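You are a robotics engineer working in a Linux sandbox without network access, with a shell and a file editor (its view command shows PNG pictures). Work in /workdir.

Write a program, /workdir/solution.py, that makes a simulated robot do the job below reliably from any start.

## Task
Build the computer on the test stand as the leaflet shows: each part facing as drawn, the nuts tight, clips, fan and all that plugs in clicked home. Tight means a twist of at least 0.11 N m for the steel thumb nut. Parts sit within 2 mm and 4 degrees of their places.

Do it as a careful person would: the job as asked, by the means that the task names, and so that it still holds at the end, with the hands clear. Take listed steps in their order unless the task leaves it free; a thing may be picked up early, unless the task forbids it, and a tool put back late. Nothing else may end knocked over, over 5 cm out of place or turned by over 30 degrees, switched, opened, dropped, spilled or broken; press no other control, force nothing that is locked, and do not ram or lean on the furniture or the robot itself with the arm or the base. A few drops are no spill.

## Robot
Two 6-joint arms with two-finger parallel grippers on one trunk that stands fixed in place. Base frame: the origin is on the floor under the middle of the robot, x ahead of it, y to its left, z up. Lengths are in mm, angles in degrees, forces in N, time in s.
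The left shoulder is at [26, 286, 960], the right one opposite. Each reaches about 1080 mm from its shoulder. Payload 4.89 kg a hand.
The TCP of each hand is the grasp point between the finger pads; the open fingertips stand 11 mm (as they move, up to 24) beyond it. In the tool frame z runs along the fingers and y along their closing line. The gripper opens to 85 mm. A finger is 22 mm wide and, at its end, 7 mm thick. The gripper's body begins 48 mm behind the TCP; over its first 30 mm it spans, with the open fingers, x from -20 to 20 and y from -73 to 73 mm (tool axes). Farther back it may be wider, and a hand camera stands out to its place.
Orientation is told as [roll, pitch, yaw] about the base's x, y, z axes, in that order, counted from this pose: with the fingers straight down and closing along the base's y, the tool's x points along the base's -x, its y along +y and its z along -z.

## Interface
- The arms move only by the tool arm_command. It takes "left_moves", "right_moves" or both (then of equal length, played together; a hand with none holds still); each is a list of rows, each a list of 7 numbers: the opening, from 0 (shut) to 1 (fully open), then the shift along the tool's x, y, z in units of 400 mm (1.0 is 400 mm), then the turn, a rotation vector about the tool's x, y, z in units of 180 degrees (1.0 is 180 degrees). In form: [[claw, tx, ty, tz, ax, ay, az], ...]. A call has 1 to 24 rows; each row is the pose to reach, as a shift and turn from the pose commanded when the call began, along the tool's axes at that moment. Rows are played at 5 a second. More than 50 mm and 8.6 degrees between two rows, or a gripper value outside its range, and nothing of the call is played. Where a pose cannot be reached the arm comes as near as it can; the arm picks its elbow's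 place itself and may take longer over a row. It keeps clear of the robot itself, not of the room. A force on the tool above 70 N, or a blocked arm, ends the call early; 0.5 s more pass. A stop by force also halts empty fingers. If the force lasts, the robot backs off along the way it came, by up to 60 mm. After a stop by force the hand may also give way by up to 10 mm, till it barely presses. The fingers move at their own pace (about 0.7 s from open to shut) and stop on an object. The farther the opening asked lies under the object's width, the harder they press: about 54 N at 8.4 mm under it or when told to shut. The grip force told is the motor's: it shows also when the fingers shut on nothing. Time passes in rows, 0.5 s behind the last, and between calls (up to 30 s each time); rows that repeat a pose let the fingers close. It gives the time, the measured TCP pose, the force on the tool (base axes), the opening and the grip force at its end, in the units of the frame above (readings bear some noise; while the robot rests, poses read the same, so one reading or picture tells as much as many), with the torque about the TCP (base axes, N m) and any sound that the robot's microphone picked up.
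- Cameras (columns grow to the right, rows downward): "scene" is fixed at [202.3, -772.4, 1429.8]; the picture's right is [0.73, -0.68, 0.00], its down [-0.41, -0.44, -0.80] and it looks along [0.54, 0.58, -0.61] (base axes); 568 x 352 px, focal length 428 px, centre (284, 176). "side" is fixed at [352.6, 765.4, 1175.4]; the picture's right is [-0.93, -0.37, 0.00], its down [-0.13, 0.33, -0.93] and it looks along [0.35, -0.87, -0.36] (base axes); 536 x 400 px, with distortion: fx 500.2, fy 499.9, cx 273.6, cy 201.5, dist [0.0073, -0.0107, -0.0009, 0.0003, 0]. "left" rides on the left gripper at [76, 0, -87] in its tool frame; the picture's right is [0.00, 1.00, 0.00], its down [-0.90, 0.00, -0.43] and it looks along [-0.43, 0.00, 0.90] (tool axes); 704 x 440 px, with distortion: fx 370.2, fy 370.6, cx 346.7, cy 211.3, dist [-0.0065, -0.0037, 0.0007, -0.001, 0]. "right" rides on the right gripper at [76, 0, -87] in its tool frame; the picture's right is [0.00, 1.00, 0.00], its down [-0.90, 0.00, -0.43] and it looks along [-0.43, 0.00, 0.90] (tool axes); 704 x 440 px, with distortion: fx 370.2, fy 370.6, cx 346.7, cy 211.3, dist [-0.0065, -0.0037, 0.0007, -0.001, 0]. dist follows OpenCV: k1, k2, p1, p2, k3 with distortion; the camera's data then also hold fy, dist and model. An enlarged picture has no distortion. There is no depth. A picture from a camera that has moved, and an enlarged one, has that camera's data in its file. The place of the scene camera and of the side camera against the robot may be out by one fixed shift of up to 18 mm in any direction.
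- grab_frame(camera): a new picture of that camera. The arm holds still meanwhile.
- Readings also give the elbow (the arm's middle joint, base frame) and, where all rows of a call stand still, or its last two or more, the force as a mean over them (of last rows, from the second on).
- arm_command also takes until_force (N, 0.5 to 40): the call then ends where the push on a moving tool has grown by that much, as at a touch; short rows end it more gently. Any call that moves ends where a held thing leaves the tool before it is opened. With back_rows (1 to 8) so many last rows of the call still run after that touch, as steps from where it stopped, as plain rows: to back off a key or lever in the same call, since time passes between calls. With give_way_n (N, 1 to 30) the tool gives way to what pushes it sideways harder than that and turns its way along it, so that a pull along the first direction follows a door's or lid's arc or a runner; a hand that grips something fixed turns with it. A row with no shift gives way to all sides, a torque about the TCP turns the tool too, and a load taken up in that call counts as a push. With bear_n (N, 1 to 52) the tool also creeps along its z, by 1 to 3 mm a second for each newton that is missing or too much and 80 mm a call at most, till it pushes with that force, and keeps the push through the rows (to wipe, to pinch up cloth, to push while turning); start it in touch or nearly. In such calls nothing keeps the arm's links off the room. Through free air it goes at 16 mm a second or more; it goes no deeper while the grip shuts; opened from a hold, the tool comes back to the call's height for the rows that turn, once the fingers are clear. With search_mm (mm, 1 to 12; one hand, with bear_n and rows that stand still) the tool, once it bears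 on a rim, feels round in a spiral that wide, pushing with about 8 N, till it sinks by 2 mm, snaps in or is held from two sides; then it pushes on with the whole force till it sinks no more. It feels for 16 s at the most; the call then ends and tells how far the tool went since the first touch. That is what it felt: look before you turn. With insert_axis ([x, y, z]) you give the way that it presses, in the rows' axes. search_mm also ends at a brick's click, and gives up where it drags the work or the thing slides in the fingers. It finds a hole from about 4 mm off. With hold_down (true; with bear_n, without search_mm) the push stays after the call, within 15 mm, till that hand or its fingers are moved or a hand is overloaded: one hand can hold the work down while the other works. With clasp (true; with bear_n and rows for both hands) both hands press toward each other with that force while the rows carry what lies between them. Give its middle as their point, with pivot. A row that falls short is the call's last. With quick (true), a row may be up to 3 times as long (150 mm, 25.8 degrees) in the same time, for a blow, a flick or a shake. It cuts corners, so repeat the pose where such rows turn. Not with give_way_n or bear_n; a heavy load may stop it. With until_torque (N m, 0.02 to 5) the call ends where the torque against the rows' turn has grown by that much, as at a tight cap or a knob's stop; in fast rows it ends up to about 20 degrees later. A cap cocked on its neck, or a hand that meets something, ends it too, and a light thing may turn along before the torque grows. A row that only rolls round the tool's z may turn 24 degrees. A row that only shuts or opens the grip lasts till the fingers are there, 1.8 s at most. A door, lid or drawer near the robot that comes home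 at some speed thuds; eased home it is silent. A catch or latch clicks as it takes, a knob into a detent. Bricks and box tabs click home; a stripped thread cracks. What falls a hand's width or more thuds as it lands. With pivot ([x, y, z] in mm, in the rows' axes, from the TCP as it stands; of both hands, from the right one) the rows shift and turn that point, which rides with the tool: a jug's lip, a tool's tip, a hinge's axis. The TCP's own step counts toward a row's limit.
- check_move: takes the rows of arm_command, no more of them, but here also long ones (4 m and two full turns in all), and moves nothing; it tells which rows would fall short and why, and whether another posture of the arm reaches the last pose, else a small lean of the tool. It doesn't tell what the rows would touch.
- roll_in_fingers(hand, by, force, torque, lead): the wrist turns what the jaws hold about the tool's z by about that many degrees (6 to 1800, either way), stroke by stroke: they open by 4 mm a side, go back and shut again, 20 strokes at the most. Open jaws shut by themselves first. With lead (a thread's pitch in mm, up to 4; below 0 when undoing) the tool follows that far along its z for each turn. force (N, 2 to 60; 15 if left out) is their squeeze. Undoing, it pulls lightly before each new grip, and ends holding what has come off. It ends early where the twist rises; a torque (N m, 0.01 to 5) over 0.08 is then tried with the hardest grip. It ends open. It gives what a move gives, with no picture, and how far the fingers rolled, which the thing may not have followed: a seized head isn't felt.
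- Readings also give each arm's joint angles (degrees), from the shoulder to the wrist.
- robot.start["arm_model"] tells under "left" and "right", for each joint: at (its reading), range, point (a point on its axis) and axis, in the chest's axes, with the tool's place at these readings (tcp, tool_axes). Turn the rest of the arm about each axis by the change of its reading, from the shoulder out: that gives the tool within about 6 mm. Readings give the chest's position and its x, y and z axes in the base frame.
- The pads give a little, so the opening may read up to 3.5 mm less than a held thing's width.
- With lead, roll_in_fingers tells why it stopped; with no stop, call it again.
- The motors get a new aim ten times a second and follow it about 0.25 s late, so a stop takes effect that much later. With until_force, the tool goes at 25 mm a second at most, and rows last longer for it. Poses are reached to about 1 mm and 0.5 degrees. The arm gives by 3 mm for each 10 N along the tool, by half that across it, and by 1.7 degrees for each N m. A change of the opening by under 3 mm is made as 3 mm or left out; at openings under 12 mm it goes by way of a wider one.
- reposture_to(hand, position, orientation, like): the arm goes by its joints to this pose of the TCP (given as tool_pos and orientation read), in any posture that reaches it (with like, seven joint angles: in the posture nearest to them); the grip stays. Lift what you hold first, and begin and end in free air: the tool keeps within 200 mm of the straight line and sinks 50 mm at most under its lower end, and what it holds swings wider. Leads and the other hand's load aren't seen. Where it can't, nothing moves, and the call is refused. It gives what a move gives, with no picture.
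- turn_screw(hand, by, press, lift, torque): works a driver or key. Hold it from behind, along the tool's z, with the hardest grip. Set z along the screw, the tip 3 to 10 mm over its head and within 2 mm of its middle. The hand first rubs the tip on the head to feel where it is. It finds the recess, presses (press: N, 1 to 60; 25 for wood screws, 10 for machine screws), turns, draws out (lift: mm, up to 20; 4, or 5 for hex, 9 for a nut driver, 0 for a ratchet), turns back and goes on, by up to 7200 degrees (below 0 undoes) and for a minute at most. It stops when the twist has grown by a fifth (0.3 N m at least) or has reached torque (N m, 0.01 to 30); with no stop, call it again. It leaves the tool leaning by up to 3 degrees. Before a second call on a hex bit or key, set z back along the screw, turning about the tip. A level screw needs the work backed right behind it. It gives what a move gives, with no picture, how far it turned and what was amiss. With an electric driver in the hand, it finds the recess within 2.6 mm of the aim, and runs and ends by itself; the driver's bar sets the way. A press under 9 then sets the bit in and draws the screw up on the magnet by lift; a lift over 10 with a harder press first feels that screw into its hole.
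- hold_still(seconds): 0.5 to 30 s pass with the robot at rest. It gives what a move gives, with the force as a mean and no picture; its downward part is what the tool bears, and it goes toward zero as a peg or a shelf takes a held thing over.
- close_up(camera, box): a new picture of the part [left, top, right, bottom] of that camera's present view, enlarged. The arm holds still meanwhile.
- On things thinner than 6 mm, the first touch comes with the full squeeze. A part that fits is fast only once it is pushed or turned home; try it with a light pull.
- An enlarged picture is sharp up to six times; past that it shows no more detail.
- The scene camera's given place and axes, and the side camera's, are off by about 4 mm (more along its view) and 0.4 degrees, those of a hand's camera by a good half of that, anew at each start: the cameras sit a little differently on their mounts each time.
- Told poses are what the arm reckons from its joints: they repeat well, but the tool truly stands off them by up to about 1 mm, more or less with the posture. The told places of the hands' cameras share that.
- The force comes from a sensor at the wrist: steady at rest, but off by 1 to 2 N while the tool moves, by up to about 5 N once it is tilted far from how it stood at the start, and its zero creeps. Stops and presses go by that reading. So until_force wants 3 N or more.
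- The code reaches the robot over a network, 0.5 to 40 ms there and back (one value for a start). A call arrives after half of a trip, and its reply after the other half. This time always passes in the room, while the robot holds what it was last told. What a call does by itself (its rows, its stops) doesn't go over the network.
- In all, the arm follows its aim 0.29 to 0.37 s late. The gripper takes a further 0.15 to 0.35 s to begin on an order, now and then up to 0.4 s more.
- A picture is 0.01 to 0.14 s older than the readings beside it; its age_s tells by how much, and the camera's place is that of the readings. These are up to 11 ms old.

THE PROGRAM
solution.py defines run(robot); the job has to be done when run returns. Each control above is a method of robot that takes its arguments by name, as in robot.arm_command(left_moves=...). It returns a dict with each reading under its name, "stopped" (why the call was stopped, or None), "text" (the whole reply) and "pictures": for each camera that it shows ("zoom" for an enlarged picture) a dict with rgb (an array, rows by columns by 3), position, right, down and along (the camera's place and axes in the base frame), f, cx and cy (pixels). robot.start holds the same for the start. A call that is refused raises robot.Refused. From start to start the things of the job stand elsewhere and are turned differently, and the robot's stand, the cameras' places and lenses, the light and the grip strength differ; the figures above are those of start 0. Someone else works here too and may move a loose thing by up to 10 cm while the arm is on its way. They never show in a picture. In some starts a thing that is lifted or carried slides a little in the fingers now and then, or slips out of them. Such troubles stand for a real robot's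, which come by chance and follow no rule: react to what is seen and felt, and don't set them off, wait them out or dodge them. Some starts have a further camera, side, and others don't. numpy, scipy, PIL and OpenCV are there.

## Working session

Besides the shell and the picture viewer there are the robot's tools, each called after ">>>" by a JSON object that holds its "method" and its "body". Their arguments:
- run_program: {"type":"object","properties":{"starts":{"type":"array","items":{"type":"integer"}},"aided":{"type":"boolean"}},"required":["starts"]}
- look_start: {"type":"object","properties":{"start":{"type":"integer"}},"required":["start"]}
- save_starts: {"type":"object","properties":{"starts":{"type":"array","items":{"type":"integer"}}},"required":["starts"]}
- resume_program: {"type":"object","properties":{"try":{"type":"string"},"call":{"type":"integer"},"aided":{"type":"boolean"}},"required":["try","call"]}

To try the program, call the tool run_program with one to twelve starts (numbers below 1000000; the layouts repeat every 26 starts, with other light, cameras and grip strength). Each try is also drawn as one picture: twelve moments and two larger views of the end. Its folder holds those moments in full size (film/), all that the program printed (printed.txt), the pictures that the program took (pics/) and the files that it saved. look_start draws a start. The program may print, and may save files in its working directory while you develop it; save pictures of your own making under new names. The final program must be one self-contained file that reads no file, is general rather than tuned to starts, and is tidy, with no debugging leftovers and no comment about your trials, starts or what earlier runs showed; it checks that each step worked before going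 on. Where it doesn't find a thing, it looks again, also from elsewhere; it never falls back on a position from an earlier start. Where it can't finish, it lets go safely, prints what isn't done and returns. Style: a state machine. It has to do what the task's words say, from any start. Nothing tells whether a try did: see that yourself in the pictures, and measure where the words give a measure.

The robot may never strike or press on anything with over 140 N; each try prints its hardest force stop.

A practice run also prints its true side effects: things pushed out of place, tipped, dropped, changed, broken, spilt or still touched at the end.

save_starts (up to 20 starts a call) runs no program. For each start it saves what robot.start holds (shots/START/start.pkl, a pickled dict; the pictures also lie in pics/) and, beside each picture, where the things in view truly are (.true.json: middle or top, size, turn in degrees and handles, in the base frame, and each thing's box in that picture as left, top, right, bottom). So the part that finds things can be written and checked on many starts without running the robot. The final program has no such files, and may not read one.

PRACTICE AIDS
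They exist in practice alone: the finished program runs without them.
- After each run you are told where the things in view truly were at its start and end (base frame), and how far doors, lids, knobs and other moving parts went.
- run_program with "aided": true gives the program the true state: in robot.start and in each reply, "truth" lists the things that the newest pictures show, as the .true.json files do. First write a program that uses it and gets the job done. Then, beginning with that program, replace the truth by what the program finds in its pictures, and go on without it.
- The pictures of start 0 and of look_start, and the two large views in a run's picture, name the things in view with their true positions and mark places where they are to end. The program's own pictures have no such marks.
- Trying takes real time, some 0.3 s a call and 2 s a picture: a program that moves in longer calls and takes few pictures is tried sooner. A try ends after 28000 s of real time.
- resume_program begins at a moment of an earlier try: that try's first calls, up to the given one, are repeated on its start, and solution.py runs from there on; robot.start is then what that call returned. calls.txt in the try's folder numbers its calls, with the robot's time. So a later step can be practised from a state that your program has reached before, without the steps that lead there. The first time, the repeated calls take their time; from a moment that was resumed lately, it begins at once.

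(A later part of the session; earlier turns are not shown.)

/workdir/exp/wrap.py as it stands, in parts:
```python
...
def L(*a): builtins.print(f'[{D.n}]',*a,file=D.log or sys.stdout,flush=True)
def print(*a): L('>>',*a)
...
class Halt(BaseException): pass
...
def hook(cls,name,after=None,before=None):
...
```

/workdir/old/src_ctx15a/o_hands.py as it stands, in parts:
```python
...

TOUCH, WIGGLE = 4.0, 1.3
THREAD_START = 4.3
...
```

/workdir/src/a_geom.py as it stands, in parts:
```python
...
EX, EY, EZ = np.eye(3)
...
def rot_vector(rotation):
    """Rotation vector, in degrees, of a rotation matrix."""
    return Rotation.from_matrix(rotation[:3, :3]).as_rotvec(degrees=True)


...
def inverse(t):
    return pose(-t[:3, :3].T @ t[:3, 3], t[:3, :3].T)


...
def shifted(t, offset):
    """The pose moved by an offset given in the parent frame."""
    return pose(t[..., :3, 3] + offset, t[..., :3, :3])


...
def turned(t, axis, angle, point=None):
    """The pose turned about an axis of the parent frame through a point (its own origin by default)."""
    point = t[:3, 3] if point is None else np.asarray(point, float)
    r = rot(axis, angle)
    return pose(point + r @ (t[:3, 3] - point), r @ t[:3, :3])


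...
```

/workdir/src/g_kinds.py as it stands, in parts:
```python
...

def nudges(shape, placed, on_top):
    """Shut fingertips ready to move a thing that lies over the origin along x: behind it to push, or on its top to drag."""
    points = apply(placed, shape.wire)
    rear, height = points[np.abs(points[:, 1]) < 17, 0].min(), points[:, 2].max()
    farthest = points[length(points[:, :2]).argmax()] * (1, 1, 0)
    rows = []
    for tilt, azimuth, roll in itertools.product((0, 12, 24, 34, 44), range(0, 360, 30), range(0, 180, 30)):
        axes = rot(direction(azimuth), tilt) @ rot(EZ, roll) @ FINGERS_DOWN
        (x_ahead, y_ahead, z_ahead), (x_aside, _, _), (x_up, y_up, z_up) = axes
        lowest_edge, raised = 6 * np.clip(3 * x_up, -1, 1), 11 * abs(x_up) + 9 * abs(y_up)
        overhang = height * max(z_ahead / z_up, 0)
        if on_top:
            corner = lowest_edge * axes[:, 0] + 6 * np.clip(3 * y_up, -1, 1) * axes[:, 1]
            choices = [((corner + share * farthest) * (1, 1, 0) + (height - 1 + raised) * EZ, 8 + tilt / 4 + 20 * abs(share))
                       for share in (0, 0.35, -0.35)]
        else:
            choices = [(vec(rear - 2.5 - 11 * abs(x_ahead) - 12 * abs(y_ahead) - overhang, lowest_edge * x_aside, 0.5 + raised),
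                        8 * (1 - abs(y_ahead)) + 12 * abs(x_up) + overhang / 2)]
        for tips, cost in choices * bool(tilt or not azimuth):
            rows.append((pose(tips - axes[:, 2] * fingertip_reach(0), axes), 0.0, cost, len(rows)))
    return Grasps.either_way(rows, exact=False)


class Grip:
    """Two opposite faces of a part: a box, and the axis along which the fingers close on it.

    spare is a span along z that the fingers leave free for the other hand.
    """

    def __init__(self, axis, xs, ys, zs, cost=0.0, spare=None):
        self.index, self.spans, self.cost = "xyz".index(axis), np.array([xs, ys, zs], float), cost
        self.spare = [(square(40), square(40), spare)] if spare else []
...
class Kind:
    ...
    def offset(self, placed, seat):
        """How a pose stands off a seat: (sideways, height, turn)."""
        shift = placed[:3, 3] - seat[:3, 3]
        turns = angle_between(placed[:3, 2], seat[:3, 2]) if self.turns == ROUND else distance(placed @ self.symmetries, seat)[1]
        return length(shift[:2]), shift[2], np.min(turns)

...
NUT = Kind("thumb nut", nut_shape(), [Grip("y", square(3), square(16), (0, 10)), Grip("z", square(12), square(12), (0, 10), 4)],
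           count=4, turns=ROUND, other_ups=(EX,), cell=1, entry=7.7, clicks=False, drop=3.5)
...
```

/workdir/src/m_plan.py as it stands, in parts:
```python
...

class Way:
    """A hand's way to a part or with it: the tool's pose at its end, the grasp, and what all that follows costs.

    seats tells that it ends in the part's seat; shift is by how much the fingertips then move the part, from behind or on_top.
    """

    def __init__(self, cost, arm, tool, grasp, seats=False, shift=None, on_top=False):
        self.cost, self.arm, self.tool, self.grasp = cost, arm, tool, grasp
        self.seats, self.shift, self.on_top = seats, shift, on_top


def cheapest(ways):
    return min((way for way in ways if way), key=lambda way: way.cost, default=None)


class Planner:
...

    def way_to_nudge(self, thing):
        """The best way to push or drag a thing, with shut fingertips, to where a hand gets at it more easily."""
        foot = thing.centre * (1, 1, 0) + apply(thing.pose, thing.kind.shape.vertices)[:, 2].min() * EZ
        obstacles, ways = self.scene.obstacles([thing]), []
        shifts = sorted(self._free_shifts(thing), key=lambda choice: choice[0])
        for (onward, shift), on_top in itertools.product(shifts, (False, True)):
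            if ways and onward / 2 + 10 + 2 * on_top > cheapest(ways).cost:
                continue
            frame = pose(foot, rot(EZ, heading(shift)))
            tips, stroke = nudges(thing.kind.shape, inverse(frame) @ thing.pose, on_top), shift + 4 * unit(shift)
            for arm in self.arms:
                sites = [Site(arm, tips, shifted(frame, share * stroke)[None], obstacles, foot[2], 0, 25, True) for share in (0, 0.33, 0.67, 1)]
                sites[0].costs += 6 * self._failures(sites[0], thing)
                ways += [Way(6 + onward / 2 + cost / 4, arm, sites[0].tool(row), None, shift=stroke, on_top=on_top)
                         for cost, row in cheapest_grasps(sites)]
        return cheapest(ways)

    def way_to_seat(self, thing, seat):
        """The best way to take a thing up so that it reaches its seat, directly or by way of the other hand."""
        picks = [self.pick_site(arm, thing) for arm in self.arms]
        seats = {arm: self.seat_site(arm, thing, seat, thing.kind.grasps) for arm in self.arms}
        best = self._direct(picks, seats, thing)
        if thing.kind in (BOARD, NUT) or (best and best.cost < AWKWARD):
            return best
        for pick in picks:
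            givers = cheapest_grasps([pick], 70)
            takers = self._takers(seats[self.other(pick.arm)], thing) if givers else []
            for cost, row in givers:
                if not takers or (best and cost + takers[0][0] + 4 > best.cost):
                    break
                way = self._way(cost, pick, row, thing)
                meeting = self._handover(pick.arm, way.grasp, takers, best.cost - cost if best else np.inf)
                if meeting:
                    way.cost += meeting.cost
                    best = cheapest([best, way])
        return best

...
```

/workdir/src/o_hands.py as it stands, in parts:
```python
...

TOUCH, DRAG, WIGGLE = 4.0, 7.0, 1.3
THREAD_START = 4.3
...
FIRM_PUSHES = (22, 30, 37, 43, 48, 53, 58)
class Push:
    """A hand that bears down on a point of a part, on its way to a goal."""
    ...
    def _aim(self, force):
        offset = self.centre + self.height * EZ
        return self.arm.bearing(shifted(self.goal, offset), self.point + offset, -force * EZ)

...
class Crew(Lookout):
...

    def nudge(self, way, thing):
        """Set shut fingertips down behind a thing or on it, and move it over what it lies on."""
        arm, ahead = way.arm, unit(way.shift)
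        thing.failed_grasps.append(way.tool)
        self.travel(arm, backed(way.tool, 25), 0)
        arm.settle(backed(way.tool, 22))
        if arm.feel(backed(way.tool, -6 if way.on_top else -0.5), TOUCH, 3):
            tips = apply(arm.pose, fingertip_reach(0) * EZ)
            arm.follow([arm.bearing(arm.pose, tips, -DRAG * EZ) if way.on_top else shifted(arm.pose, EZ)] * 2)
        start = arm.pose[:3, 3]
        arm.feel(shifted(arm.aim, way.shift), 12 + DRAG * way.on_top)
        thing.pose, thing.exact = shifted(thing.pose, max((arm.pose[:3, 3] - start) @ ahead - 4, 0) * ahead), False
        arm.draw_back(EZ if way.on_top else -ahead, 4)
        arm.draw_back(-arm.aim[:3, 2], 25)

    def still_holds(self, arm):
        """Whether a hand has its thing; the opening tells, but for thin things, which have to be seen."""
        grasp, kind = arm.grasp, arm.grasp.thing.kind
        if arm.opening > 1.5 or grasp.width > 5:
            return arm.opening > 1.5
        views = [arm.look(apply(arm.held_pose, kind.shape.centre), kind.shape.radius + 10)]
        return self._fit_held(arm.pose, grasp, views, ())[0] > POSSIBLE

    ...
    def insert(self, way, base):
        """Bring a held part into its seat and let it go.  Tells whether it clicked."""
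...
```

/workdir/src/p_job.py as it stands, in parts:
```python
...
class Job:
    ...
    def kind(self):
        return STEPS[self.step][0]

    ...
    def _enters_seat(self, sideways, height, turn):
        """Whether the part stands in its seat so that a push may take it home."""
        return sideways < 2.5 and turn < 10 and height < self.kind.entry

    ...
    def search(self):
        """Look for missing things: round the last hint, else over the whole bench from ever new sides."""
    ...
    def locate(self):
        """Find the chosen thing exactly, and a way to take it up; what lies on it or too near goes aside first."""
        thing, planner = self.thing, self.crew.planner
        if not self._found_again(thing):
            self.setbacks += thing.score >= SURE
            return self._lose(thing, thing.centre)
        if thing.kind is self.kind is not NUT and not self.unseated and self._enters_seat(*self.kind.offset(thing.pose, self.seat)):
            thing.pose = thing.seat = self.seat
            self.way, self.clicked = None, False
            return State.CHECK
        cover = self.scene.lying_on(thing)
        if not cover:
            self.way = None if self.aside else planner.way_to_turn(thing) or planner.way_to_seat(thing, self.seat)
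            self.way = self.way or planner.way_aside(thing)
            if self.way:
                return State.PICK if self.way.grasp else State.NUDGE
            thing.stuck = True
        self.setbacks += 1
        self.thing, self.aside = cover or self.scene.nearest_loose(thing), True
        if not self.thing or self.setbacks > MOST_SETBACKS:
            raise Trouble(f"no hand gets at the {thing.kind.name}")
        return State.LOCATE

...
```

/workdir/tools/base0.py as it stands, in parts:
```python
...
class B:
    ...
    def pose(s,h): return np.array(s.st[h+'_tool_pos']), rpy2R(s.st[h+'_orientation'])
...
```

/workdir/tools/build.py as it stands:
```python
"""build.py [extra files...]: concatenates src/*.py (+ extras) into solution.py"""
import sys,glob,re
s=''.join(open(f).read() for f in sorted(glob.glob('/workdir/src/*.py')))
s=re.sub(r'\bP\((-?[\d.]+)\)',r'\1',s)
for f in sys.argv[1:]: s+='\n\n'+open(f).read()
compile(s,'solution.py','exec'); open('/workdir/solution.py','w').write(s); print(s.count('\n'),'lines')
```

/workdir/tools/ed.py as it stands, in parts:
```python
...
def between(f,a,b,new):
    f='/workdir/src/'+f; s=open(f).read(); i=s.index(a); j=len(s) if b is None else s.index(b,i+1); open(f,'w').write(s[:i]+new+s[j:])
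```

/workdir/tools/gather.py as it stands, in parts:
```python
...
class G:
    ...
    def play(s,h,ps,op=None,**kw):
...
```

```bash
cd /workdir && export OMP_NUM_THREADS=1 && python - <<'E'
import sys; sys.path.insert(0,'tools'); from ed import *
def old(f,a,b):
    s=open('/workdir/old/src_ctx15a/'+f).read(); i=s.index(a); return s[i:s.index(b,i+1)]
between('g_kinds.py','def nudges(','class Grip:',old('g_kinds.py','def nudges(','class Grip:'))
between('m_plan.py','class Way:','def cheapest(',old('m_plan.py','class Way:','def cheapest('))
between('m_plan.py','    def way_to_nudge(','    def way_to_seat(',old('m_plan.py','    def way_to_nudge(','    def way_to_seat('))
between('o_hands.py','    def nudge(','    def still_holds(',old('o_hands.py','    def nudge(','    def still_holds('))
sub('o_hands.py','TOUCH, DRAG, WIGGLE = 4.0, 7.0, 1.3','TOUCH, WIGGLE = 4.0, 1.3')
sub('p_job.py','''        if thing.kind is self.kind is not NUT and not self.unseated and self._enters_seat(*self.kind.offset(thing.pose, self.seat)):
''','''        lies_in_seat = thing.kind is self.kind and self._enters_seat(*self.kind.offset(thing.pose, self.seat))
        if lies_in_seat and not (self.unseated or self.kind.clicks or self.kind is NUT):
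''')
E
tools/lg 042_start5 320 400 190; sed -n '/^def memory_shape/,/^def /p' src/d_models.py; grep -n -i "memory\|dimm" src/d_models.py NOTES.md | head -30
```

```text
[322]   relocate memory module True 1.09 [331.8  26.6   6.2][ 0.1 -0.1 -0.1] moved [-0.  -0.1 -0.2] err [ 0.9  0.7 -2.2] tilt 0
[322]   way_to_seat r8/t0/w6 in part [-0.   0.  39.2][180.  -0. -90.] 0.0s
[322] PICK memory module step 3 t=725 cpu=33 
[324]   pregrasp [-0.6 -0.2  0.5] open 20.4
[326]   feel {'until_force': 6} False [-0.3 -0.4  0.3] F [1.1 1.4 0.8]
[327]   grips True 6.2 6.4
[328]   grips True 6.2 6.4
[328] INSERT memory module step 3 t=736 cpu=33 r3/t0/w6 in part [-0.   0.  39.2][180.  -0. -90.]
[335]   register [-1.2 -1.   0.3] [-0.1  0.2 -0. ]
[335]   register [0.5 0.4 0.1] [ 0.1 -0.1  0.1]
[335]   held 2 1.31 change in tool [-0.1 -0.4 -1. ] [ 0.8  0.2 -0.1]
[337]   feel {'until_force': 4.0} True [ 0.2  0.  16.3] F [1.2 0.8 0.5]
[338]      at [ 0.2  0.  12.1] [-0.1  0.2 -0.2] F [-1.5  0.7  7.7] 
[339]      at [0.1 0.1 7.8] [ 0.2  0.1 -0.2] F [-0.7  2.3  5.5] 
[340]      at [0.2 0.  6.3] [ 0.1  0.5 -0.2] F [ 1.1  2.4 11.5] 
[341]      at [0.1 0.1 5.5] [ 0.2  0.2 -0.2] F [-2.3  2.7 12.9] 
[343]      seek [ 0.1 -0.2  5.5] [ 0.7  0.2 -0.2] F [1.5 9.3 5.2] 
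[345]      seek [0.1 0.6 5.5] [-0.5  0.3 -0.3] F [0.5 0.4 1.6] STOPPED
[347]      seek [0.1 0.3 5.5] [-0.1  0.2 -0.1] F [0.1 1.3 2. ] STOPPED
[349]      seek [-0.1  0.2  5.5] [-0.   0.2 -0.2] F [1.3 1.1 2.6] STOPPED
[349]   seek True
[350]      at [-0.1  0.2  5.5] [-0.   0.2 -0.2] F [-1.6  0.3 10.5] 
[351]      at [-0.1  0.1  5.3] [ 0.1 -0.  -0.2] F [-2.3  1.8 14.5] 
[352]      at [-0.2  0.1  5. ] [ 0.1 -0.2 -0.2] F [-1.9  1.5 21. ] 
[353]      at [-0.4  0.   4.6] [ 0.1 -0.3 -0.2] F [-3.2  1.1 25.9] 
[354]      at [-0.4  0.   4.4] [-0.  -0.3 -0.2] F [-1.7  1.4 24.4] 
[355]      at [-0.3  0.   4.2] [-0.  -0.1 -0.1] F [-5.1  0.8 30.8] 
[356]      at [-0.1 -0.2  3.9] [-0.  -0.  -0.1] F [-4.5  0.1 35.9] 
[357]      at [-0.2 -0.3  3.8] [ 0.1 -0.1 -0.1] F [-5.3  1.3 43.2] 
[358]      at [-0.2 -0.4  3.6] [ 0.1 -0.2  0. ] F [-7.   0.6 50.1] 
[359]      at [-0.2 -0.2  3.4] [-0.3 -0.2 -0.1] F [-5.4  0.  54.4] 
[360]      at [-0.1  0.   3.4] [-0.3 -0.2 -0.1] F [-7.4 -0.8 58.5] 
[363] CHECK memory module step 3 t=805 cpu=34 
[364]   register [-1.1 -0.9  0.2] [-0.   0.2  0.1]
[364]   seat error [0.3 6.2 0.3]
[368]   register [-1.3 -1.1  0.2] [0.  0.1 0.1]
[368]   register [-1.8 -0.4 -0.3] [-0.1  0.   0.1]
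[368]   seat error [0.5 3.9 0.7]
[368] PRESS memory module step 3 t=812 cpu=34 
[368]   way_to_press r3/t0 shift None 0.0s
[370]   register [-1.1 -0.7  0.3] [-0.1  0.1  0.1]
[372]   feel {'until_force': 4.0} True [ 0.6  0.3 10.3] F [0.2 0.8 1.5]
[373]      at [0.6 0.2 5. ] [ 0.2 -0.2 -0. ] F [ 0.1  1.2 15.8] 
[374]      at [0.6 0.3 4.9] [ 0.  -0.1 -0. ] F [ 0.2  0.2 27.6] 
[375]      at [0.6 0.3 4.8] [ 0.  -0.1 -0. ] F [-2.1 -0.2 38. ] 
[376]      at [0.6 0.3 4.8] [ 0.  0. -0.] F [-0.8  0.4 46.5] 
[377]      at [0.6 0.2 4.8] [ 0.  0. -0.] F [-3.1  0.2 55.4] 
[379] CHECK memory module step 3 t=828 cpu=35 
[383]   register [-1.4 -1.4  0. ] [0.  0.1 0.1]
[383]   register [-1.5 -0.6 -0.3] [-0.1  0.   0. ]
[383]   seat error [0.5 3.9 0.8]
[383] PRESS memory module step 3 t=834 cpu=35 
[383]   way_to_press r3/t0 shift None 0.0s
[385]   register [-1.  -0.9  0.1] [-0.1  0.1  0.1]
[387]   feel {'until_force': 4.0} True [-0.3  0.5 10. ] F [0.7 1.4 2. ]
[388]      at [-0.4  0.3  4.9] [ 0.2 -0.1  0. ] F [-2.   1.6 16.9] 
[389]      at [-0.3  0.2  4.8] [-0.1  0.1  0. ] F [-2.4  0.7 28.5] 
[390]      at [-0.3  0.   4.7] [-0.1  0.   0. ] F [-5.8  0.2 39.3] 
[391] TXT heard: snap
[391]      at [-0.2 -0.7  0.1] [-0.4  0.2  0.1] F [-4.  -0.8 39.7] 
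[393] CHECK memory module step 3 t=850 cpu=35 
[397]   register [-1.4 -1.1  0.2] [0.1 0.1 0.1]
[397]   register [-1.5 -0.6 -0.1] [-0.1  0.   0.1]
[397]   seat error [ 0.5 -0.5  3.2]
[397] >> check: the memory module is not in its seat
[397] CHOOSE memory module step 3 t=856 cpu=35 
[397] LOCATE memory module step 3 t=856 cpu=35 
def memory_shape():
    return Shape([box(square(1.9), square(133.4), (0, 5.9), GOLD),
                  box(square(6.35), (-54, 66.7), (5.9, 31), MEMORY_GREEN),
                  box(square(6.35), (-66.7, -54), (5.9, 31), WHITE)])


def power_shape():
src/d_models.py:31:MEMORY_GREEN = (48, 122, 78)
src/d_models.py:41:MEMORY_AT = [(52, 12), (73, 12)]
src/d_models.py:82:    for centre in MEMORY_AT:
src/d_models.py:139:def memory_shape():
src/d_models.py:141:                  box(square(6.35), (-54, 66.7), (5.9, 31), MEMORY_GREEN),
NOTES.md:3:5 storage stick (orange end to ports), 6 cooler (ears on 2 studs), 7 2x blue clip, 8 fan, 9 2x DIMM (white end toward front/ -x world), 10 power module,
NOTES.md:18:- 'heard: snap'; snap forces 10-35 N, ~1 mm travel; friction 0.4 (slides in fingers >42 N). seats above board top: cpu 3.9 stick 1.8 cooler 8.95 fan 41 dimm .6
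```

```bash
cd /workdir && sed -n 60,112p src/d_models.py; cat /tmp/clickf2.py
```

```text
def board_shape():
    solids = [box(square(226), square(186), (-BOARD_THICKNESS, 0), BOARD_BLUE),
              box((-113, -89), (-5, 60.1), (0, 27.2), ALUMINIUM),
              slab(PROCESSOR_AT, (45, 45), (0, 3), BLACK),
              extrude("z", decal(0), [(-58, 14), (-44.6, 14), (-58, 27.4)], YELLOW),
              slab(STICK_AT, (76, 18), (0, 1), BLACK),
              box((-86, -82.8), about(STICK_AT[1], 22.2), (0, 6.3), ORANGE),
              slab((25, -13), (22, 22), (0, 3), BLACK),
              cylinder("z", (0, 6.6), BEEPER_AT, 13.2, WHITE),
              cylinder("z", decal(6.6), BEEPER_AT, 5.6, (90, 90, 90))]
    for hole in BOARD_HOLES:
        solids += [cylinder("z", decal(0), hole, 12.1, WHITE), cylinder("z", decal(0.03), hole, 5.1, HOLE)]
    for centre in STUDS_AT:
        solids += [cylinder("z", (0, 12.1), centre, 10.1, BRASS, sides=6),
                   cylinder("z", (12.1, 26.4), centre, 5.1, STEEL),
                   cylinder("z", (26.4, 27.9), centre, 5.1, STEEL, 2.5)]
    solids += socket(PROCESSOR_AT, (38.3, 38.3), (45.2, 45.2), (3, 6.5), (1.2, 1.4), WHITE, (10.4, 10.4))
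    solids += socket(STICK_AT, (81, 23), (86, 28), (0, 5.4), (1, 1.1), BLACK, (7.4, 7.4))
    solids += socket(POWER_AT, (7.8, 50.8), (13.7, 56.7), (0, 6.5), (1.0, 1.0), WHITE)
    solids.append(slab(POWER_AT, (7.8, 50.8), (0, 0.6), BLACK))
    for centre in MEMORY_AT:
        solids += socket(centre, (2.6, 134), (8.5, 142), (0, 6.4), (1, 1), BLACK)
        solids += [wall("x", about(centre[0], 8.5), centre[1] + sign * 67.0, centre[1] + sign * 71, (6.4, 16.1),
                        (2.0, 2.0), colour) for sign, colour in ((-1, WHITE), (1, BLACK))]
    for centre, length, colour in ((NETWORK_AT, 26.7, SLOT_GREEN), (GRAPHICS_AT, 80.7, SLOT_RED),
                                   (DIAGNOSTIC_AT, 40.7, SLOT_PURPLE), (CELL_AT, 10.7, YELLOW)):
        solids += socket(centre, (length, 2.6), (length + 5.8, 8.6), (0, 6.45), (1, 1), colour)
    solids += [slab((25 + k * 3.4, -13), (1.7, 22), (3, 17.2), BLACK) for k in range(-3, 4)]
    solids += [cylinder("z", (0, 8.5), (12 * k - 66, 86), 6.5, STEEL, sides=16) for k in range(8)]
    solids += [slab((-80, y), (8, 8), (0, 5.1), BLACK) for y in (18, 30, 66)]
    return Shape(solids)


def stand_shape():
    """The test stand; its origin lies on the bench under the middle of the four studs."""
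    solids = [box(square(249.6), (-104.7, 104.2), (4.8, 6), PLATE), box((-122, -118), (-14, 69), (6, 52), ORANGE)]
    for hole in BOARD_HOLES:
        solids += [cylinder("z", (6, 18), hole, 10, BRASS, sides=6), cylinder("z", (18, 26.6), hole, 4.05, STEEL),
                   cylinder("z", (26.6, 28.1), hole, 4.05, STEEL, 2)]
    return Shape(solids)


def nut_shape():
    return Shape([cylinder("z", (0, 10), (0, 0), 16.1, STEEL), cylinder("z", (-0.03, 10.03), (0, 0), 4.4, HOLE, sides=16)])


def processor_shape():
    return Shape([box(square(37.5), square(37.5), (0, 1.3), CHIP_GREEN),
                  box(square(33.1), square(33.1), (1.3, 4.6), WHITE),
                  extrude("z", decal(4.6), [(-15.9, -15.9), (-3, -15.9), (-15.9, -3)], YELLOW)])

import glob,re,collections
for f in sorted(glob.glob('runs/04*/log.txt')):
    kind=None; out=[]
    for l in open(f):
        m=re.match(r'\[\d+\] (INSERT|PRESS) (.*?) step (\d+)',l)
        if m: kind=m[2] if m[2] in('memory module','graphics card','network card') else None; tag=m[1][0]+m[2][0]+m[3]; fs=[]; clicked=False; continue
        if kind:
            m=re.search(r' at \[(.*?)\] \[.*?\] F \[(.*?)\]',l)
            if m and not clicked: fs.append((float(m[1].split()[2]),float(m[2].split()[2])))
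            if 'TXT' in l and ('click' in l or 'snap' in l): clicked=True
            if re.match(r'\[\d+\] (CHECK|RECOVER|TIGHTEN)',l):
                if fs: out.append(f"{tag}:{max(x[1] for x in fs):.0f}@{max(fs,key=lambda x:x[1])[0]}{'' if clicked else 'X'}")
                kind=None
    print(f.split('/')[1].replace('_start',':'),' '.join(out)[:200])
```

```bash
cd /workdir && cat > /tmp/dimm.py <<'E'
import glob,re,collections,sys
for f in sorted(glob.glob('runs/0[34]*/log.txt')):
    if not re.search(sys.argv[1],f): continue
    kind=None
    for l in open(f):
        m=re.match(r'\[(\d+)\] (INSERT|PRESS) (.*?) step (\d+)(.*)',l)
        if m:
            kind=m[3] if m[3] in('memory module',) else None; tag=m[2][0]+m[4]+'@'+m[1]; fs=[]; clicked=False; info=re.sub(r'.*cpu=\d+ ','',m[5])[:8]; continue
        if kind:
            m=re.search(r' at \[(.*?)\] \[.*?\] F \[(.*?)\]',l)
            if m and not clicked: F=list(map(float,m[2].split())); fs.append((float(m[1].split()[2]),F[2],F[0],F[1]))
            if 'TXT' in l and ('click' in l or 'snap' in l): clicked=True
            if re.match(r'\[\d+\] (CHECK|RECOVER|TIGHTEN)',l):
                if fs: print(f.split('/')[1].replace('_start',':'),tag,info,' '.join(f"{h}/{F:.0f}" for h,F,_,_ in fs[-6:]),'side %.0f %.0f'%fs[-1][2:],'' if clicked else 'X')
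                kind=None
E
python /tmp/dimm.py '04[012]' | cut -c1-130
```

```text
040:34 I11@730 r3/t0/w6 6.3/5 5.2/12 4.8/10 4.6/14 4.5/23 4.3/28 side -4 0 
040:34 I12@769 r4/t0/w6 5.2/10 5.0/13 4.9/20 4.9/29 4.8/35 4.7/41 side -3 -1 
040:36 I11@752 r3/t0/w6 5.4/16 5.3/22 5.1/30 5.0/37 4.8/42 4.7/47 side -7 -1 X
040:36 P11@787  5.0/15 4.9/28 4.8/38 4.7/47 side -7 1 
040:36 I12@812 r4/t0/w6 10.8/13 10.6/10 6.1/10 5.8/15 4.7/21 4.6/30 side -3 0 
040:37 I11@774 r3/t0/w6 11.0/9 6.0/6 5.4/14 3.7/22 3.6/24 3.5/30 side -5 0 
040:37 I12@816 r4/t0/w6 5.3/12 4.3/20 4.2/30 4.1/36 4.1/42 4.0/47 side -10 3 X
040:37 P12@849  4.8/15 4.5/27 side -4 2 
040:37 P12@862  0.6/13 0.5/27 0.4/38 0.4/47 0.3/55 side -6 1 X
040:37 P12@879  0.6/15 0.5/26 0.4/37 0.4/46 0.3/55 side -7 -1 X
040:37 I12@926 r3/t0/w6 0.7/14 0.6/23 0.6/30 0.5/37 0.5/43 0.4/49 side -5 2 X
040:37 P12@950  0.5/14 0.4/26 -0.0/36 -0.1/45 -0.2/54 side -6 2 X
040:37 P12@966  0.3/15 0.2/25 -0.1/37 -0.2/45 -0.3/54 side -5 1 X
040:37 P12@982  0.3/15 0.2/25 0.1/38 0.1/46 -0.0/55 side -6 2 X
040:37 I12@1007 r3/t0/w6 5.1/13 5.1/20 1.5/22 1.3/28 1.2/36 1.0/41 side -4 1 
040:39 I11@729 r3/t0/w6 5.9/8 5.1/12 4.9/24 4.0/28 3.8/37 3.7/45 side -0 1 
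040:39 I12@776 r4/t0/w6 12.7/8 12.0/13 11.9/10 7.1/6 6.3/14 side 1 2 X
040:39 I12@800 r4/t1/w6 11.2/8 9.6/11 9.6/13 9.9/10 9.8/15 side 0 2 X
040:39 I12@824 r3/t1/w6 5.4/15 5.3/24 4.2/31 4.1/38 4.1/45 4.0/50 side -3 0 X
040:39 P12@861  4.6/17 4.5/29 4.4/39 side -2 -0 
040:39 P12@875  0.2/17 0.1/30 -0.0/40 -0.1/48 -0.1/57 side -5 0 X
040:39 P12@890  0.1/17 0.0/27 -0.1/39 -0.2/48 -0.2/57 side -2 1 X
040:39 I12@916 r4/t0/w6 12.0/8 6.9/6 6.0/12 6.1/8 6.0/14 side 1 2 X
040:39 I12@940 r3/t1/w6 12.0/8 11.2/13 11.1/10 11.0/15 side 0 4 X
040:39 I12@963 r4/t1/w6 12.0/8 10.5/11 10.4/13 10.4/10 10.3/15 side 3 0 X
040:39 I12@987 r3/t2/w6 6.7/8 5.7/14 4.4/21 4.3/24 4.3/31 4.3/37 side -0 2 
040:40 I11@1174 r3/t0/w6 10.1/7 5.1/5 4.7/10 4.3/8 3.8/11 3.7/20 side -0 -1 
040:40 I12@1215 r4/t0/w6 4.9/15 4.7/24 4.1/30 4.0/37 3.9/44 3.9/50 side -6 -1 X
040:40 P12@1250  4.7/16 4.8/29 4.7/39 4.6/47 side -3 -4 
040:40 P12@1265  -0.2/16 -0.3/28 -0.4/39 -0.5/48 -0.5/56 side -5 -2 X
040:40 P12@1280  -0.2/17 -0.3/29 -0.4/39 -0.5/47 -0.7/56 side -5 -1 X
040:40 I12@1305 r3/t0/w6 4.8/15 4.7/23 4.0/30 3.9/37 3.9/44 3.8/50 side -6 -1 X
040:40 P12@1340  4.6/16 4.5/29 4.4/38 4.3/47 side -4 -0 
040:41 I11@723 r3/t0/w6 5.2/9 4.9/15 4.8/21 4.6/29 4.4/36 4.0/42 side -7 -2 
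040:41 I12@764 r4/t0/w6 6.8/3 6.0/9 5.6/8 5.5/13 5.0/20 4.9/29 side -2 1 
040:43 I11@1012 r3/t0/w6 5.2/10 4.9/14 4.8/22 4.5/30 4.3/36 4.1/43 side -4 -2 
040:43 I12@1054 r4/t0/w6 5.9/8 5.7/15 4.6/20 4.3/31 4.2/38 4.1/44 side -4 -1 
040:44 I11@772 r3/t0/w6 5.0/12 4.9/14 4.7/11 4.5/16 4.0/23 3.7/31 side -5 -1 
040:44 I12@813 r4/t0/w6 5.3/10 5.2/17 4.9/23 4.8/31 4.7/37 4.5/43 side -3 -2 
040:46 I11@726 r3/t0/w6 5.1/13 4.9/10 4.7/15 3.1/19 3.1/22 3.1/30 side -6 1 
040:46 I12@768 r4/t0/w6 10.6/8 6.0/6 5.0/13 5.0/10 4.8/16 3.9/21 side -4 -1 
041:42 I11@760 r3/t0/w6 4.5/12 3.8/25 3.5/31 3.4/38 3.3/44 3.2/48 side -5 -4 
041:42 I12@801 r4/t0/w6 4.0/46 3.9/50 3.9/56 2.3/58 1.0/58 -0.1/57 side -2 1 X
041:42 P12@842  4.6/17 4.5/30 4.5/40 4.4/49 4.3/58 side -4 -1 X
041:42 P12@858  4.4/16 4.3/28 4.1/40 4.0/49 3.9/56 side -5 -5 X
041:42 P12@875  4.3/17 4.1/30 3.9/41 side -3 -4 
041:42 I12@899 r4/t0/w6 4.2/30 4.1/38 3.5/43 3.4/49 3.4/53 3.0/57 side -4 -2 X
041:42 P12@937  4.7/18 4.6/30 4.3/40 4.2/49 4.1/58 side -4 -5 X
041:42 P12@952  4.3/18 4.1/30 4.0/41 side -6 -4 
041:42 I12@977 r4/t0/w6 6.0/5 5.4/10 5.2/15 3.9/20 3.8/24 3.8/32 side -0 -2 
041:47 I11@822 r3/t0/w6 5.5/8 5.1/13 4.8/20 4.4/19 4.0/28 3.8/37 side -4 -1 
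041:47 I12@869 r4/t0/w6 5.5/9 5.4/14 4.4/19 4.3/21 4.2/29 4.1/36 side -4 1 
041:48 I11@827 r3/t0/w6 4.7/24 4.6/29 3.7/36 3.6/44 3.5/49 3.3/53 side -6 -3 
041:48 I12@874 r4/t0/w6 6.2/4 5.0/11 4.9/12 4.1/22 4.0/31 3.9/38 side -7 -1 
041:49 I11@718 r3/t0/w6 5.2/20 4.7/25 4.7/23 4.6/30 4.5/37 4.3/41 side -7 0 
041:49 I12@764 r4/t0/w6 5.6/12 5.2/8 5.1/14 4.8/20 4.7/23 1.1/23 side 0 1 
041:50 I11@736 r3/t0/w6 5.4/11 5.2/10 5.0/14 3.8/20 3.5/23 3.3/31 side -6 -2 
041:50 I12@777 r4/t0/w6 4.2/20 4.1/23 4.1/32 4.0/39 3.9/45 3.7/49 side -4 1 
041:51 I11@772 r3/t0/w6 5.8/10 5.4/15 4.7/18 4.5/22 4.3/32 4.2/38 side -1 -1 
041:51 I12@817 r4/t0/w6 5.0/9 4.8/15 4.6/24 4.6/30 4.5/37 4.4/45 side -6 -2 
041:52 I11@837 r3/t0/w6 5.8/9 5.6/14 5.0/21 4.9/24 4.3/32 4.2/36 side -6 -2 
041:52 I12@881 r4/t0/w6 5.8/20 5.4/25 5.3/23 5.3/29 5.2/36 5.2/44 side -6 -2 
041:53 I11@717 r3/t10/w 5.1/10 4.7/16 4.6/21 4.4/30 4.2/36 4.1/44 side -10 -1 
041:53 I12@762 r4/t0/w6 10.3/11 10.5/10 5.7/8 5.4/15 4.1/21 4.1/24 side -1 0 
041:57 I11@849 r3/t0/w6 4.9/20 4.2/28 4.1/36 3.8/43 3.7/48 3.6/50 side -6 -2 
042:12 I3@318 r3/t10/w 1.4/14 1.4/23 1.2/30 1.2/36 1.1/43 1.1/48 side -7 -1 
042:12 P4@437  -2.0/2 -2.3/17 -5.3/25 side -7 -1 X
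042:12 I4@481 r4/t0/w6 5.1/20 4.9/27 4.8/24 4.7/30 4.6/38 4.5/44 side -5 -2 
042:19 I3@330 r3/t0/w6 5.5/9 5.0/14 4.7/24 4.5/21 4.2/29 3.9/38 side -4 -1 
042:19 P4@529  5.1/16 2.6/25 side -5 3 
042:19 I4@612 r4/t0/w6 5.3/20 5.0/26 5.0/22 4.9/29 4.9/36 4.7/43 side -5 -0 
042:3 I3@381 l4/t30/w 0.5/27 0.4/34 0.4/40 0.4/44 0.3/49 0.2/55 side -7 6 X
042:3 P3@424  4.1/14 side -0 2 
042:3 I4@466 r4/t0/w6 4.7/23 4.5/31 4.4/36 4.3/44 4.2/49 4.1/54 side -7 0 
042:5 I3@328 r3/t0/w6 4.2/31 3.9/36 3.8/43 3.6/50 3.4/54 3.4/58 side -7 -1 X
042:5 P3@368  5.0/16 4.9/28 4.8/38 4.8/46 4.8/55 side -3 0 X
042:5 P3@383  4.9/17 4.8/28 4.7/39 side -6 0 
042:5 I3@407 r3/t10/w 4.1/31 4.0/37 3.8/42 3.6/46 3.4/53 3.2/57 side -8 -1 X
042:5 P3@446  5.0/16 4.9/29 4.8/39 4.8/47 4.8/55 side -6 -2 X
042:5 P3@461  5.4/16 4.9/29 4.9/38 4.8/47 4.4/56 side -8 -6 
042:5 I3@486 r3/t10/w 4.9/31 5.0/38 4.9/42 4.8/46 4.7/53 4.5/58 side -8 -0 X
042:5 P3@525  4.9/16 4.8/28 4.8/38 4.7/46 4.7/55 side -2 -1 X
042:5 P3@540  4.8/16 4.7/27 4.6/38 4.6/46 4.4/54 side -6 -4 X
042:5 P3@555  4.8/15 4.7/27 side -3 0 
042:5 I3@581 r3/t10/w 5.0/31 5.0/37 4.9/44 4.8/48 4.6/52 4.6/58 side -8 -0 X
042:5 P3@621  5.1/16 5.0/29 5.0/40 4.7/47 4.7/56 side -8 -1 X
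042:5 P3@636  5.2/16 5.1/28 4.7/38 4.6/48 4.6/55 side -5 2 X
042:5 P3@651  5.1/16 5.1/28 5.0/39 side -5 1 
042:5 I4@692 r4/t0/w6 5.5/26 5.3/24 5.2/31 5.2/37 5.1/42 5.0/47 side -7 -2 
042:7 I3@306 r4/t30/w 5.1/27 4.9/33 4.8/38 4.8/43 4.8/47 4.7/52 side -11 1 X
042:7 P3@345  4.5/15 4.3/28 4.2/38 4.1/48 4.3/54 side -3 2 X
042:7 P3@360  4.6/15 4.4/27 4.4/37 4.3/45 4.2/54 side -2 2 X
042:7 P3@375  4.7/16 4.5/27 4.4/37 4.3/46 4.1/54 side -3 1 X
042:7 I3@400 r3/t10/w 4.1/31 4.1/38 4.0/42 4.1/45 3.9/52 3.8/56 side -10 -0 X
042:7 P3@439  4.9/16 4.7/29 4.6/38 4.5/48 4.4/54 side -3 2 X
042:7 P3@454  5.1/15 4.9/27 4.6/38 4.5/47 4.5/54 side -3 1 X
042:7 P3@469  4.9/16 4.7/27 4.6/38 4.4/46 4.3/54 side -3 1 X
042:7 I3@494 r3/t10/w 4.8/30 4.7/37 4.6/41 4.5/47 4.4/51 4.3/57 side -8 -0 X
042:7 P3@533  5.2/16 5.0/27 4.9/39 4.7/48 4.5/54 side -3 1 X
042:7 P3@549  4.7/16 4.6/27 4.5/38 4.3/46 4.2/54 side -3 1 X
042:7 P3@564  4.7/14 4.5/26 4.3/37 4.1/45 side 0 2 
042:7 I4@607 r3/t10/w 4.9/22 4.4/30 4.4/38 4.4/42 4.2/48 4.1/52 side -7 0 
042:9 I3@281 l3/t0/w6 10.1/14 5.8/11 5.1/19 5.0/25 5.0/21 4.9/29 side -3 -2 
042:9 I4@564 r9/t50/w 0.3/28 0.6/34 0.8/40 1.0/44 1.0/49 1.3/53 side -23 -29 X
```

```bash
cd /workdir && export OMP_NUM_THREADS=1 && ls runs/042_start5/ck | sed -n 1,60p | tr '\n' ' '; sed -n 325,332p runs/042_start5/calls.txt | cut -c1-150
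cat > exp/dimm1.py <<'E'
_bear=Push.bear
def bear(p,forces,low,wiggle=0.0):
    if forces is not FIRM_PUSHES: return _bear(p,forces,low,wiggle)
    _bear(p,(22,30,37,43),low)
    arm=p.arm; part=p.goal@arm.grasp.hold; X,Y=part[:3,0],part[:3,1]
    def show_(tag): L(tag,arm.pose[:3,3]-p.goal[:3,3],rot_vector(arm.pose@inverse(p.goal)),'F',arm.force,'CLICK'*p.clicked)
    def go(tag,f):
        if p.clicked: return
        aim=f(p._aim(43)); arm.play([aim]*4); show_(tag)
    for s in (1,-1,2,-2): go(f'slide len {s}',lambda a:shifted(a,s*Y))
    for s in (1,-1): go(f'slide thick {s}',lambda a:shifted(a,s*X))
    for s in (1,-1,2,-2,3,-3): go(f'rock end {s}',lambda a:turned(a,X,s,p.point+5*EZ))
    for s in (1,-1): go(f'yaw {s}',lambda a:turned(a,EZ,s,p.point+5*EZ))
    for s in (2,-2,4,-4): go(f'rock side {s}',lambda a:turned(a,Y,s,p.point+5*EZ))
    if not p.clicked: _bear(p,(53,58,62,66),low)
Push.bear=bear
hook(Job,'press',None,lambda job:(_ for _ in ()).throw(Halt()))
hook(Job,'choose',None,lambda job:(_ for _ in ()).throw(Halt()))
E
cat > cfg.py <<'E'
stop_step=99
early=[0,1,2,5,6,7,8,9,10]
late=[0,1,7,11,12,13,14,15,16,17,18]
steps={5:late,7:late}
layout=5
resume='042_start5/ck/0328_carry.pkl'
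exp='dimm1.py'
E
python tools/build.py exp/wrap.py
```

```text
0081_choose.pkl 0081_locate.pkl 0091_carry.pkl 0097_choose.pkl 0097_locate.pkl 0108_carry.pkl 0116_choose.pkl 0116_locate.pkl 0129_carry.pkl 0134_choose.pkl 0134_locate.pkl 0144_carry.pkl 0149_choose.pkl 0149_locate.pkl 0159_carry.pkl 0164_choose.pkl 0164_locate.pkl 0177_carry.pkl 0183_choose.pkl 0183_locate.pkl 0197_carry.pkl 0215_choose.pkl 0215_locate.pkl 0225_carry.pkl 0237_tighten.pkl 0274_choose.pkl 0274_locate.pkl 0285_carry.pkl 0302_choose.pkl 0302_locate.pkl 0318_choose.pkl 0318_locate.pkl 0328_carry.pkl 0397_choose.pkl 0397_locate.pkl 0407_carry.pkl 0476_choose.pkl 0476_locate.pkl 0486_carry.pkl 0569_choose.pkl 0569_locate.pkl 0581_carry.pkl 0665_choose.pkl 0665_locate.pkl 0675_carry.pkl 0682_choose.pkl 0682_locate.pkl 0692_carry.pkl 0729_choose.pkl 0729_locate.pkl 0746_choose.pkl 0746_locate.pkl 0758_carry.pkl 0776_choose.pkl 0776_locate.pkl 0786_carry.pkl 0793_choose.pkl 0793_locate.pkl 0805_carry.pkl 0815_carry.pkl 325 729.7 s arm_command
326 732.1 s arm_command
327 734.2 s arm_command
328 736.4 s arm_command
329 739.9 s arm_command
330 739.9 s close_up
331 745.4 s arm_command
332 746.7 s arm_command
3349 lines
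```

>>> {"method": "resume_program", "body": {"try": "042_start5", "call": 328, "aided": true}}

```text
start 5: the program ran to its end; ended at 817 s after 44 calls; force stops 0; side effects: none; picture: runs/043_start5/film.png
truly, at the start (base frame, mm): mainboard middle [933.0, 248.0, 769.0], turned 99.0 degrees; processor middle [694.0, -4.0, 756.0], turned 19.0 degrees; finned cooler middle [687.0, -108.0, 758.0], turned -81.0 degrees; steel thumb nut middle [626.0, 42.0, 745.0], turned 118.0 degrees; steel thumb nut middle [871.0, -110.0, 751.0], turned 63.0 degrees; steel thumb nut middle [787.0, 87.0, 745.0], turned -12.0 degrees; steel thumb nut middle [664.0, 298.0, 745.0], turned -77.0 degrees; storage stick middle [663.0, -348.0, 745.0], turned -100.0 degrees; cooler clip middle [764.0, 247.0, 746.0], turned 87.0 degrees; cooler clip middle [763.0, -26.0, 752.0], turned 120.0 degrees; cooler fan middle [663.0, -242.0, 747.0], turned -83.0 degrees; desktop memory module middle [890.0, -453.0, 764.0], turned -90.0 degrees; desktop memory module middle [890.0, -491.0, 764.0], turned -90.0 degrees; power module middle [669.0, -434.0, 745.0], turned 56.0 degrees; network card middle [751.0, -219.0, 745.0], turned 72.0 degrees; graphics card middle [757.0, -561.0, 748.0], turned 11.0 degrees
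truly, at the end (base frame, mm): mainboard middle [865.0, -120.0, 773.0], turned -90.0 degrees; processor middle [694.0, -4.0, 756.0], turned 19.0 degrees; finned cooler middle [914.0, -99.0, 788.0], turned 90.0 degrees; steel thumb nut middle [626.0, 42.0, 745.0], turned 118.0 degrees; steel thumb nut middle [653.0, -177.0, 745.0], turned -67.0 degrees; steel thumb nut middle [782.0, -17.0, 765.0], turned 116.0 degrees; steel thumb nut middle [664.0, 298.0, 745.0], turned -77.0 degrees; storage stick middle [663.0, -348.0, 745.0], turned -100.0 degrees; cooler clip middle [764.0, 247.0, 746.0], turned 87.0 degrees; cooler clip middle [743.0, 34.0, 747.0], turned 174.0 degrees; cooler fan middle [663.0, -242.0, 747.0], turned -83.0 degrees; desktop memory module middle [877.0, -172.0, 777.0], turned -90.0 degrees; desktop memory module middle [890.0, -491.0, 764.0], turned -90.0 degrees; power module middle [669.0, -434.0, 745.0], turned 56.0 degrees; network card middle [874.0, -318.0, 758.0], turned 122.0 degrees; graphics card middle [757.0, -561.0, 748.0], turned 11.0 degrees
step 4 calls 372 t 817 real 189 cpu 2 mem 126
```

```bash
cd /workdir && cut -c1-150 runs/043_start5/log.txt | tail -32
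```

```text
[339]      at [ 0.1 -0.2 11.5] [0.1 0.2 0. ] F [-1.2  2.4 12. ] 
[341]      seek [ 0.1 -0.5 11.5] [0.6 0.2 0. ] F [1.3 1.5 1.4] STOPPED
[343]      seek [ 0.1  0.4 11.5] [-0.7  0.2  0. ] F [-0.4 -6.6  8. ] 
[345]      seek [ 0.1 -0.  11.4] [-0.1  0.2  0. ] F [-0.2  1.   1.3] STOPPED
[347]      seek [ 0.  -0.  11.4] [-0.1  0.2  0. ] F [2.  1.1 1.3] STOPPED
[347]   seek True
[348]      at [ 0.  -0.2 11.4] [0.1 0.1 0. ] F [1.5 2.2 9.8] 
[349]      at [-0.2  0.1  7. ] [ 0.1 -0.1  0. ] F [1.3 2.2 7.7] 
[350]      at [-0.2  0.1  6.5] [ 0.1 -0.2  0. ] F [-3.1  1.6 15.6] 
[351]      at [-0.2  0.2  5.7] [ 0.  -0.4  0. ] F [-0.2  1.7 20.3] 
[352]      at [-0.3  0.3  5.3] [-0.1 -0.2  0. ] F [-2.5  0.9 27.1] 
[353]      at [-0.3  0.3  5.2] [-0.1 -0.2  0. ] F [-2.3  0.9 22.8] 
[354]      at [-0.3  0.3  5.2] [-0.1 -0.2  0. ] F [-3.1  0.2 30.9] 
[355]      at [-0.2  0.3  5.1] [-0.1 -0.1  0. ] F [-2.6  1.4 35.5] 
[356]      at [-0.2  0.2  4.9] [ 0.  -0.1  0. ] F [-5.1  0.7 44.1] 
[357] slide len 1 [-0.1 -0.   4.6] [ 0. -0.  0.] F [-6.2  1.2 44.6] 
[358] slide len -1 [-0.1 -0.   4.5] [-0.1 -0.1  0. ] F [-1.6  0.4 42.8] 
[359] slide len 2 [ 0.  -0.   4.4] [-0.1  0.1  0. ] F [-12.6  -0.6  44.6] 
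[360] slide len -2 [-0.2 -0.1  4.2] [ 0.  -0.3  0. ] F [ 3.6  2.  43. ] 
[361] slide thick 1 [-0.4 -0.1  4. ] [ 0.1 -0.2  0. ] F [-2.7  3.1 41.9] 
[362] slide thick -1 [-0.3  0.1  3.8] [-0.2 -0.2  0. ] F [-1.9 -1.3 44. ] 
[363] rock end 1 [-0.5 -0.   3.6] [ 0.  -0.6  0. ] F [-2.6  0.7 43. ] 
[364] rock end -1 [-0.2 -0.1  3.5] [ 0. -0.  0.] F [-7.1  0.1 44. ] 
[365] rock end 2 [-0.5 -0.1  3. ] [-0.1 -1.4  0. ] F [-1.9  1.8 43.5] 
[366] rock end -2 [0.4 0.1 2.7] [-0.2  1.3  0.1] F [-5.4  0.8 42.2] 
[367] rock end 3 [-1.  -0.   1.8] [-0.1 -2.4  0. ] F [-0.7  0.4 42.9] 
[368] TXT heard: snap
[368] rock end -3 [ 0.8  0.2 -3.6] [-0.2  2.   0.1] F [-1.8  0.8 33.8] CLICK
[371] CHECK memory module step 3 t=817 cpu=2 
[372]   register [-0.7 -0.6  0.3] [-0.1  0.1  0.2]
[372]   seat error [0.1 2.4 0.6]
[372] >> memory module fitted
```

```bash
cd /workdir && export OMP_NUM_THREADS=1 && cat > exp/dimm1.py <<'E'
_bear=Push.bear
def bear(p,forces,low,wiggle=0.0):
    if forces is not FIRM_PUSHES: return _bear(p,forces,low,wiggle)
    _bear(p,(22,30),low)
    arm=p.arm; part=p.goal@arm.grasp.hold; X,Y=part[:3,0],part[:3,1]
    def show_(tag): L(tag,arm.pose[:3,3]-p.goal[:3,3],rot_vector(arm.pose@inverse(p.goal)),'F',arm.force,'CLICK'*p.clicked)
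    def go(tag,F,f):
        if p.clicked: return
        aim=f(p._aim(F)); arm.play([aim]*4); show_(tag)
    for F in (30,37,43,48,53):
        for s in (0,3,-3): go(f'{F} rock end {s}',F,lambda a:turned(a,X,s,p.point+5*EZ))
Push.bear=bear
hook(Job,'press',None,lambda job:(_ for _ in ()).throw(Halt()))
hook(Job,'choose',None,lambda job:(_ for _ in ()).throw(Halt()))
E
```

```text
(no output)
```

>>> {"method": "resume_program", "body": {"try": "042_start5", "call": 328, "aided": true}}

```text
start 5: the program ran to its end; ended at 810 s after 39 calls; force stops 0; side effects: none; picture: runs/044_start5/film.png
truly, at the start (base frame, mm): mainboard middle [933.0, 248.0, 769.0], turned 99.0 degrees; processor middle [694.0, -4.0, 756.0], turned 19.0 degrees; finned cooler middle [687.0, -108.0, 758.0], turned -81.0 degrees; steel thumb nut middle [626.0, 42.0, 745.0], turned 118.0 degrees; steel thumb nut middle [871.0, -110.0, 751.0], turned 63.0 degrees; steel thumb nut middle [787.0, 87.0, 745.0], turned -12.0 degrees; steel thumb nut middle [664.0, 298.0, 745.0], turned -77.0 degrees; storage stick middle [663.0, -348.0, 745.0], turned -100.0 degrees; cooler clip middle [764.0, 247.0, 746.0], turned 87.0 degrees; cooler clip middle [763.0, -26.0, 752.0], turned 120.0 degrees; cooler fan middle [663.0, -242.0, 747.0], turned -83.0 degrees; desktop memory module middle [890.0, -453.0, 764.0], turned -90.0 degrees; desktop memory module middle [890.0, -491.0, 764.0], turned -90.0 degrees; power module middle [669.0, -434.0, 745.0], turned 56.0 degrees; network card middle [751.0, -219.0, 745.0], turned 72.0 degrees; graphics card middle [757.0, -561.0, 748.0], turned 11.0 degrees
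truly, at the end (base frame, mm): mainboard middle [866.0, -120.0, 773.0], turned -90.0 degrees; processor middle [694.0, -4.0, 756.0], turned 19.0 degrees; finned cooler middle [914.0, -99.0, 788.0], turned 90.0 degrees; steel thumb nut middle [626.0, 42.0, 745.0], turned 118.0 degrees; steel thumb nut middle [653.0, -177.0, 745.0], turned -67.0 degrees; steel thumb nut middle [782.0, -17.0, 765.0], turned 116.0 degrees; steel thumb nut middle [664.0, 298.0, 745.0], turned -77.0 degrees; storage stick middle [663.0, -348.0, 745.0], turned -100.0 degrees; cooler clip middle [764.0, 247.0, 746.0], turned 87.0 degrees; cooler clip middle [743.0, 34.0, 747.0], turned 174.0 degrees; cooler fan middle [663.0, -242.0, 747.0], turned -83.0 degrees; desktop memory module middle [877.0, -172.0, 777.0], turned -90.0 degrees; desktop memory module middle [890.0, -491.0, 764.0], turned -90.0 degrees; power module middle [669.0, -434.0, 745.0], turned 56.0 degrees; network card middle [874.0, -318.0, 758.0], turned 122.0 degrees; graphics card middle [757.0, -561.0, 748.0], turned 11.0 degrees
step 4 calls 367 t 810 real 176 cpu 1 mem 127
```

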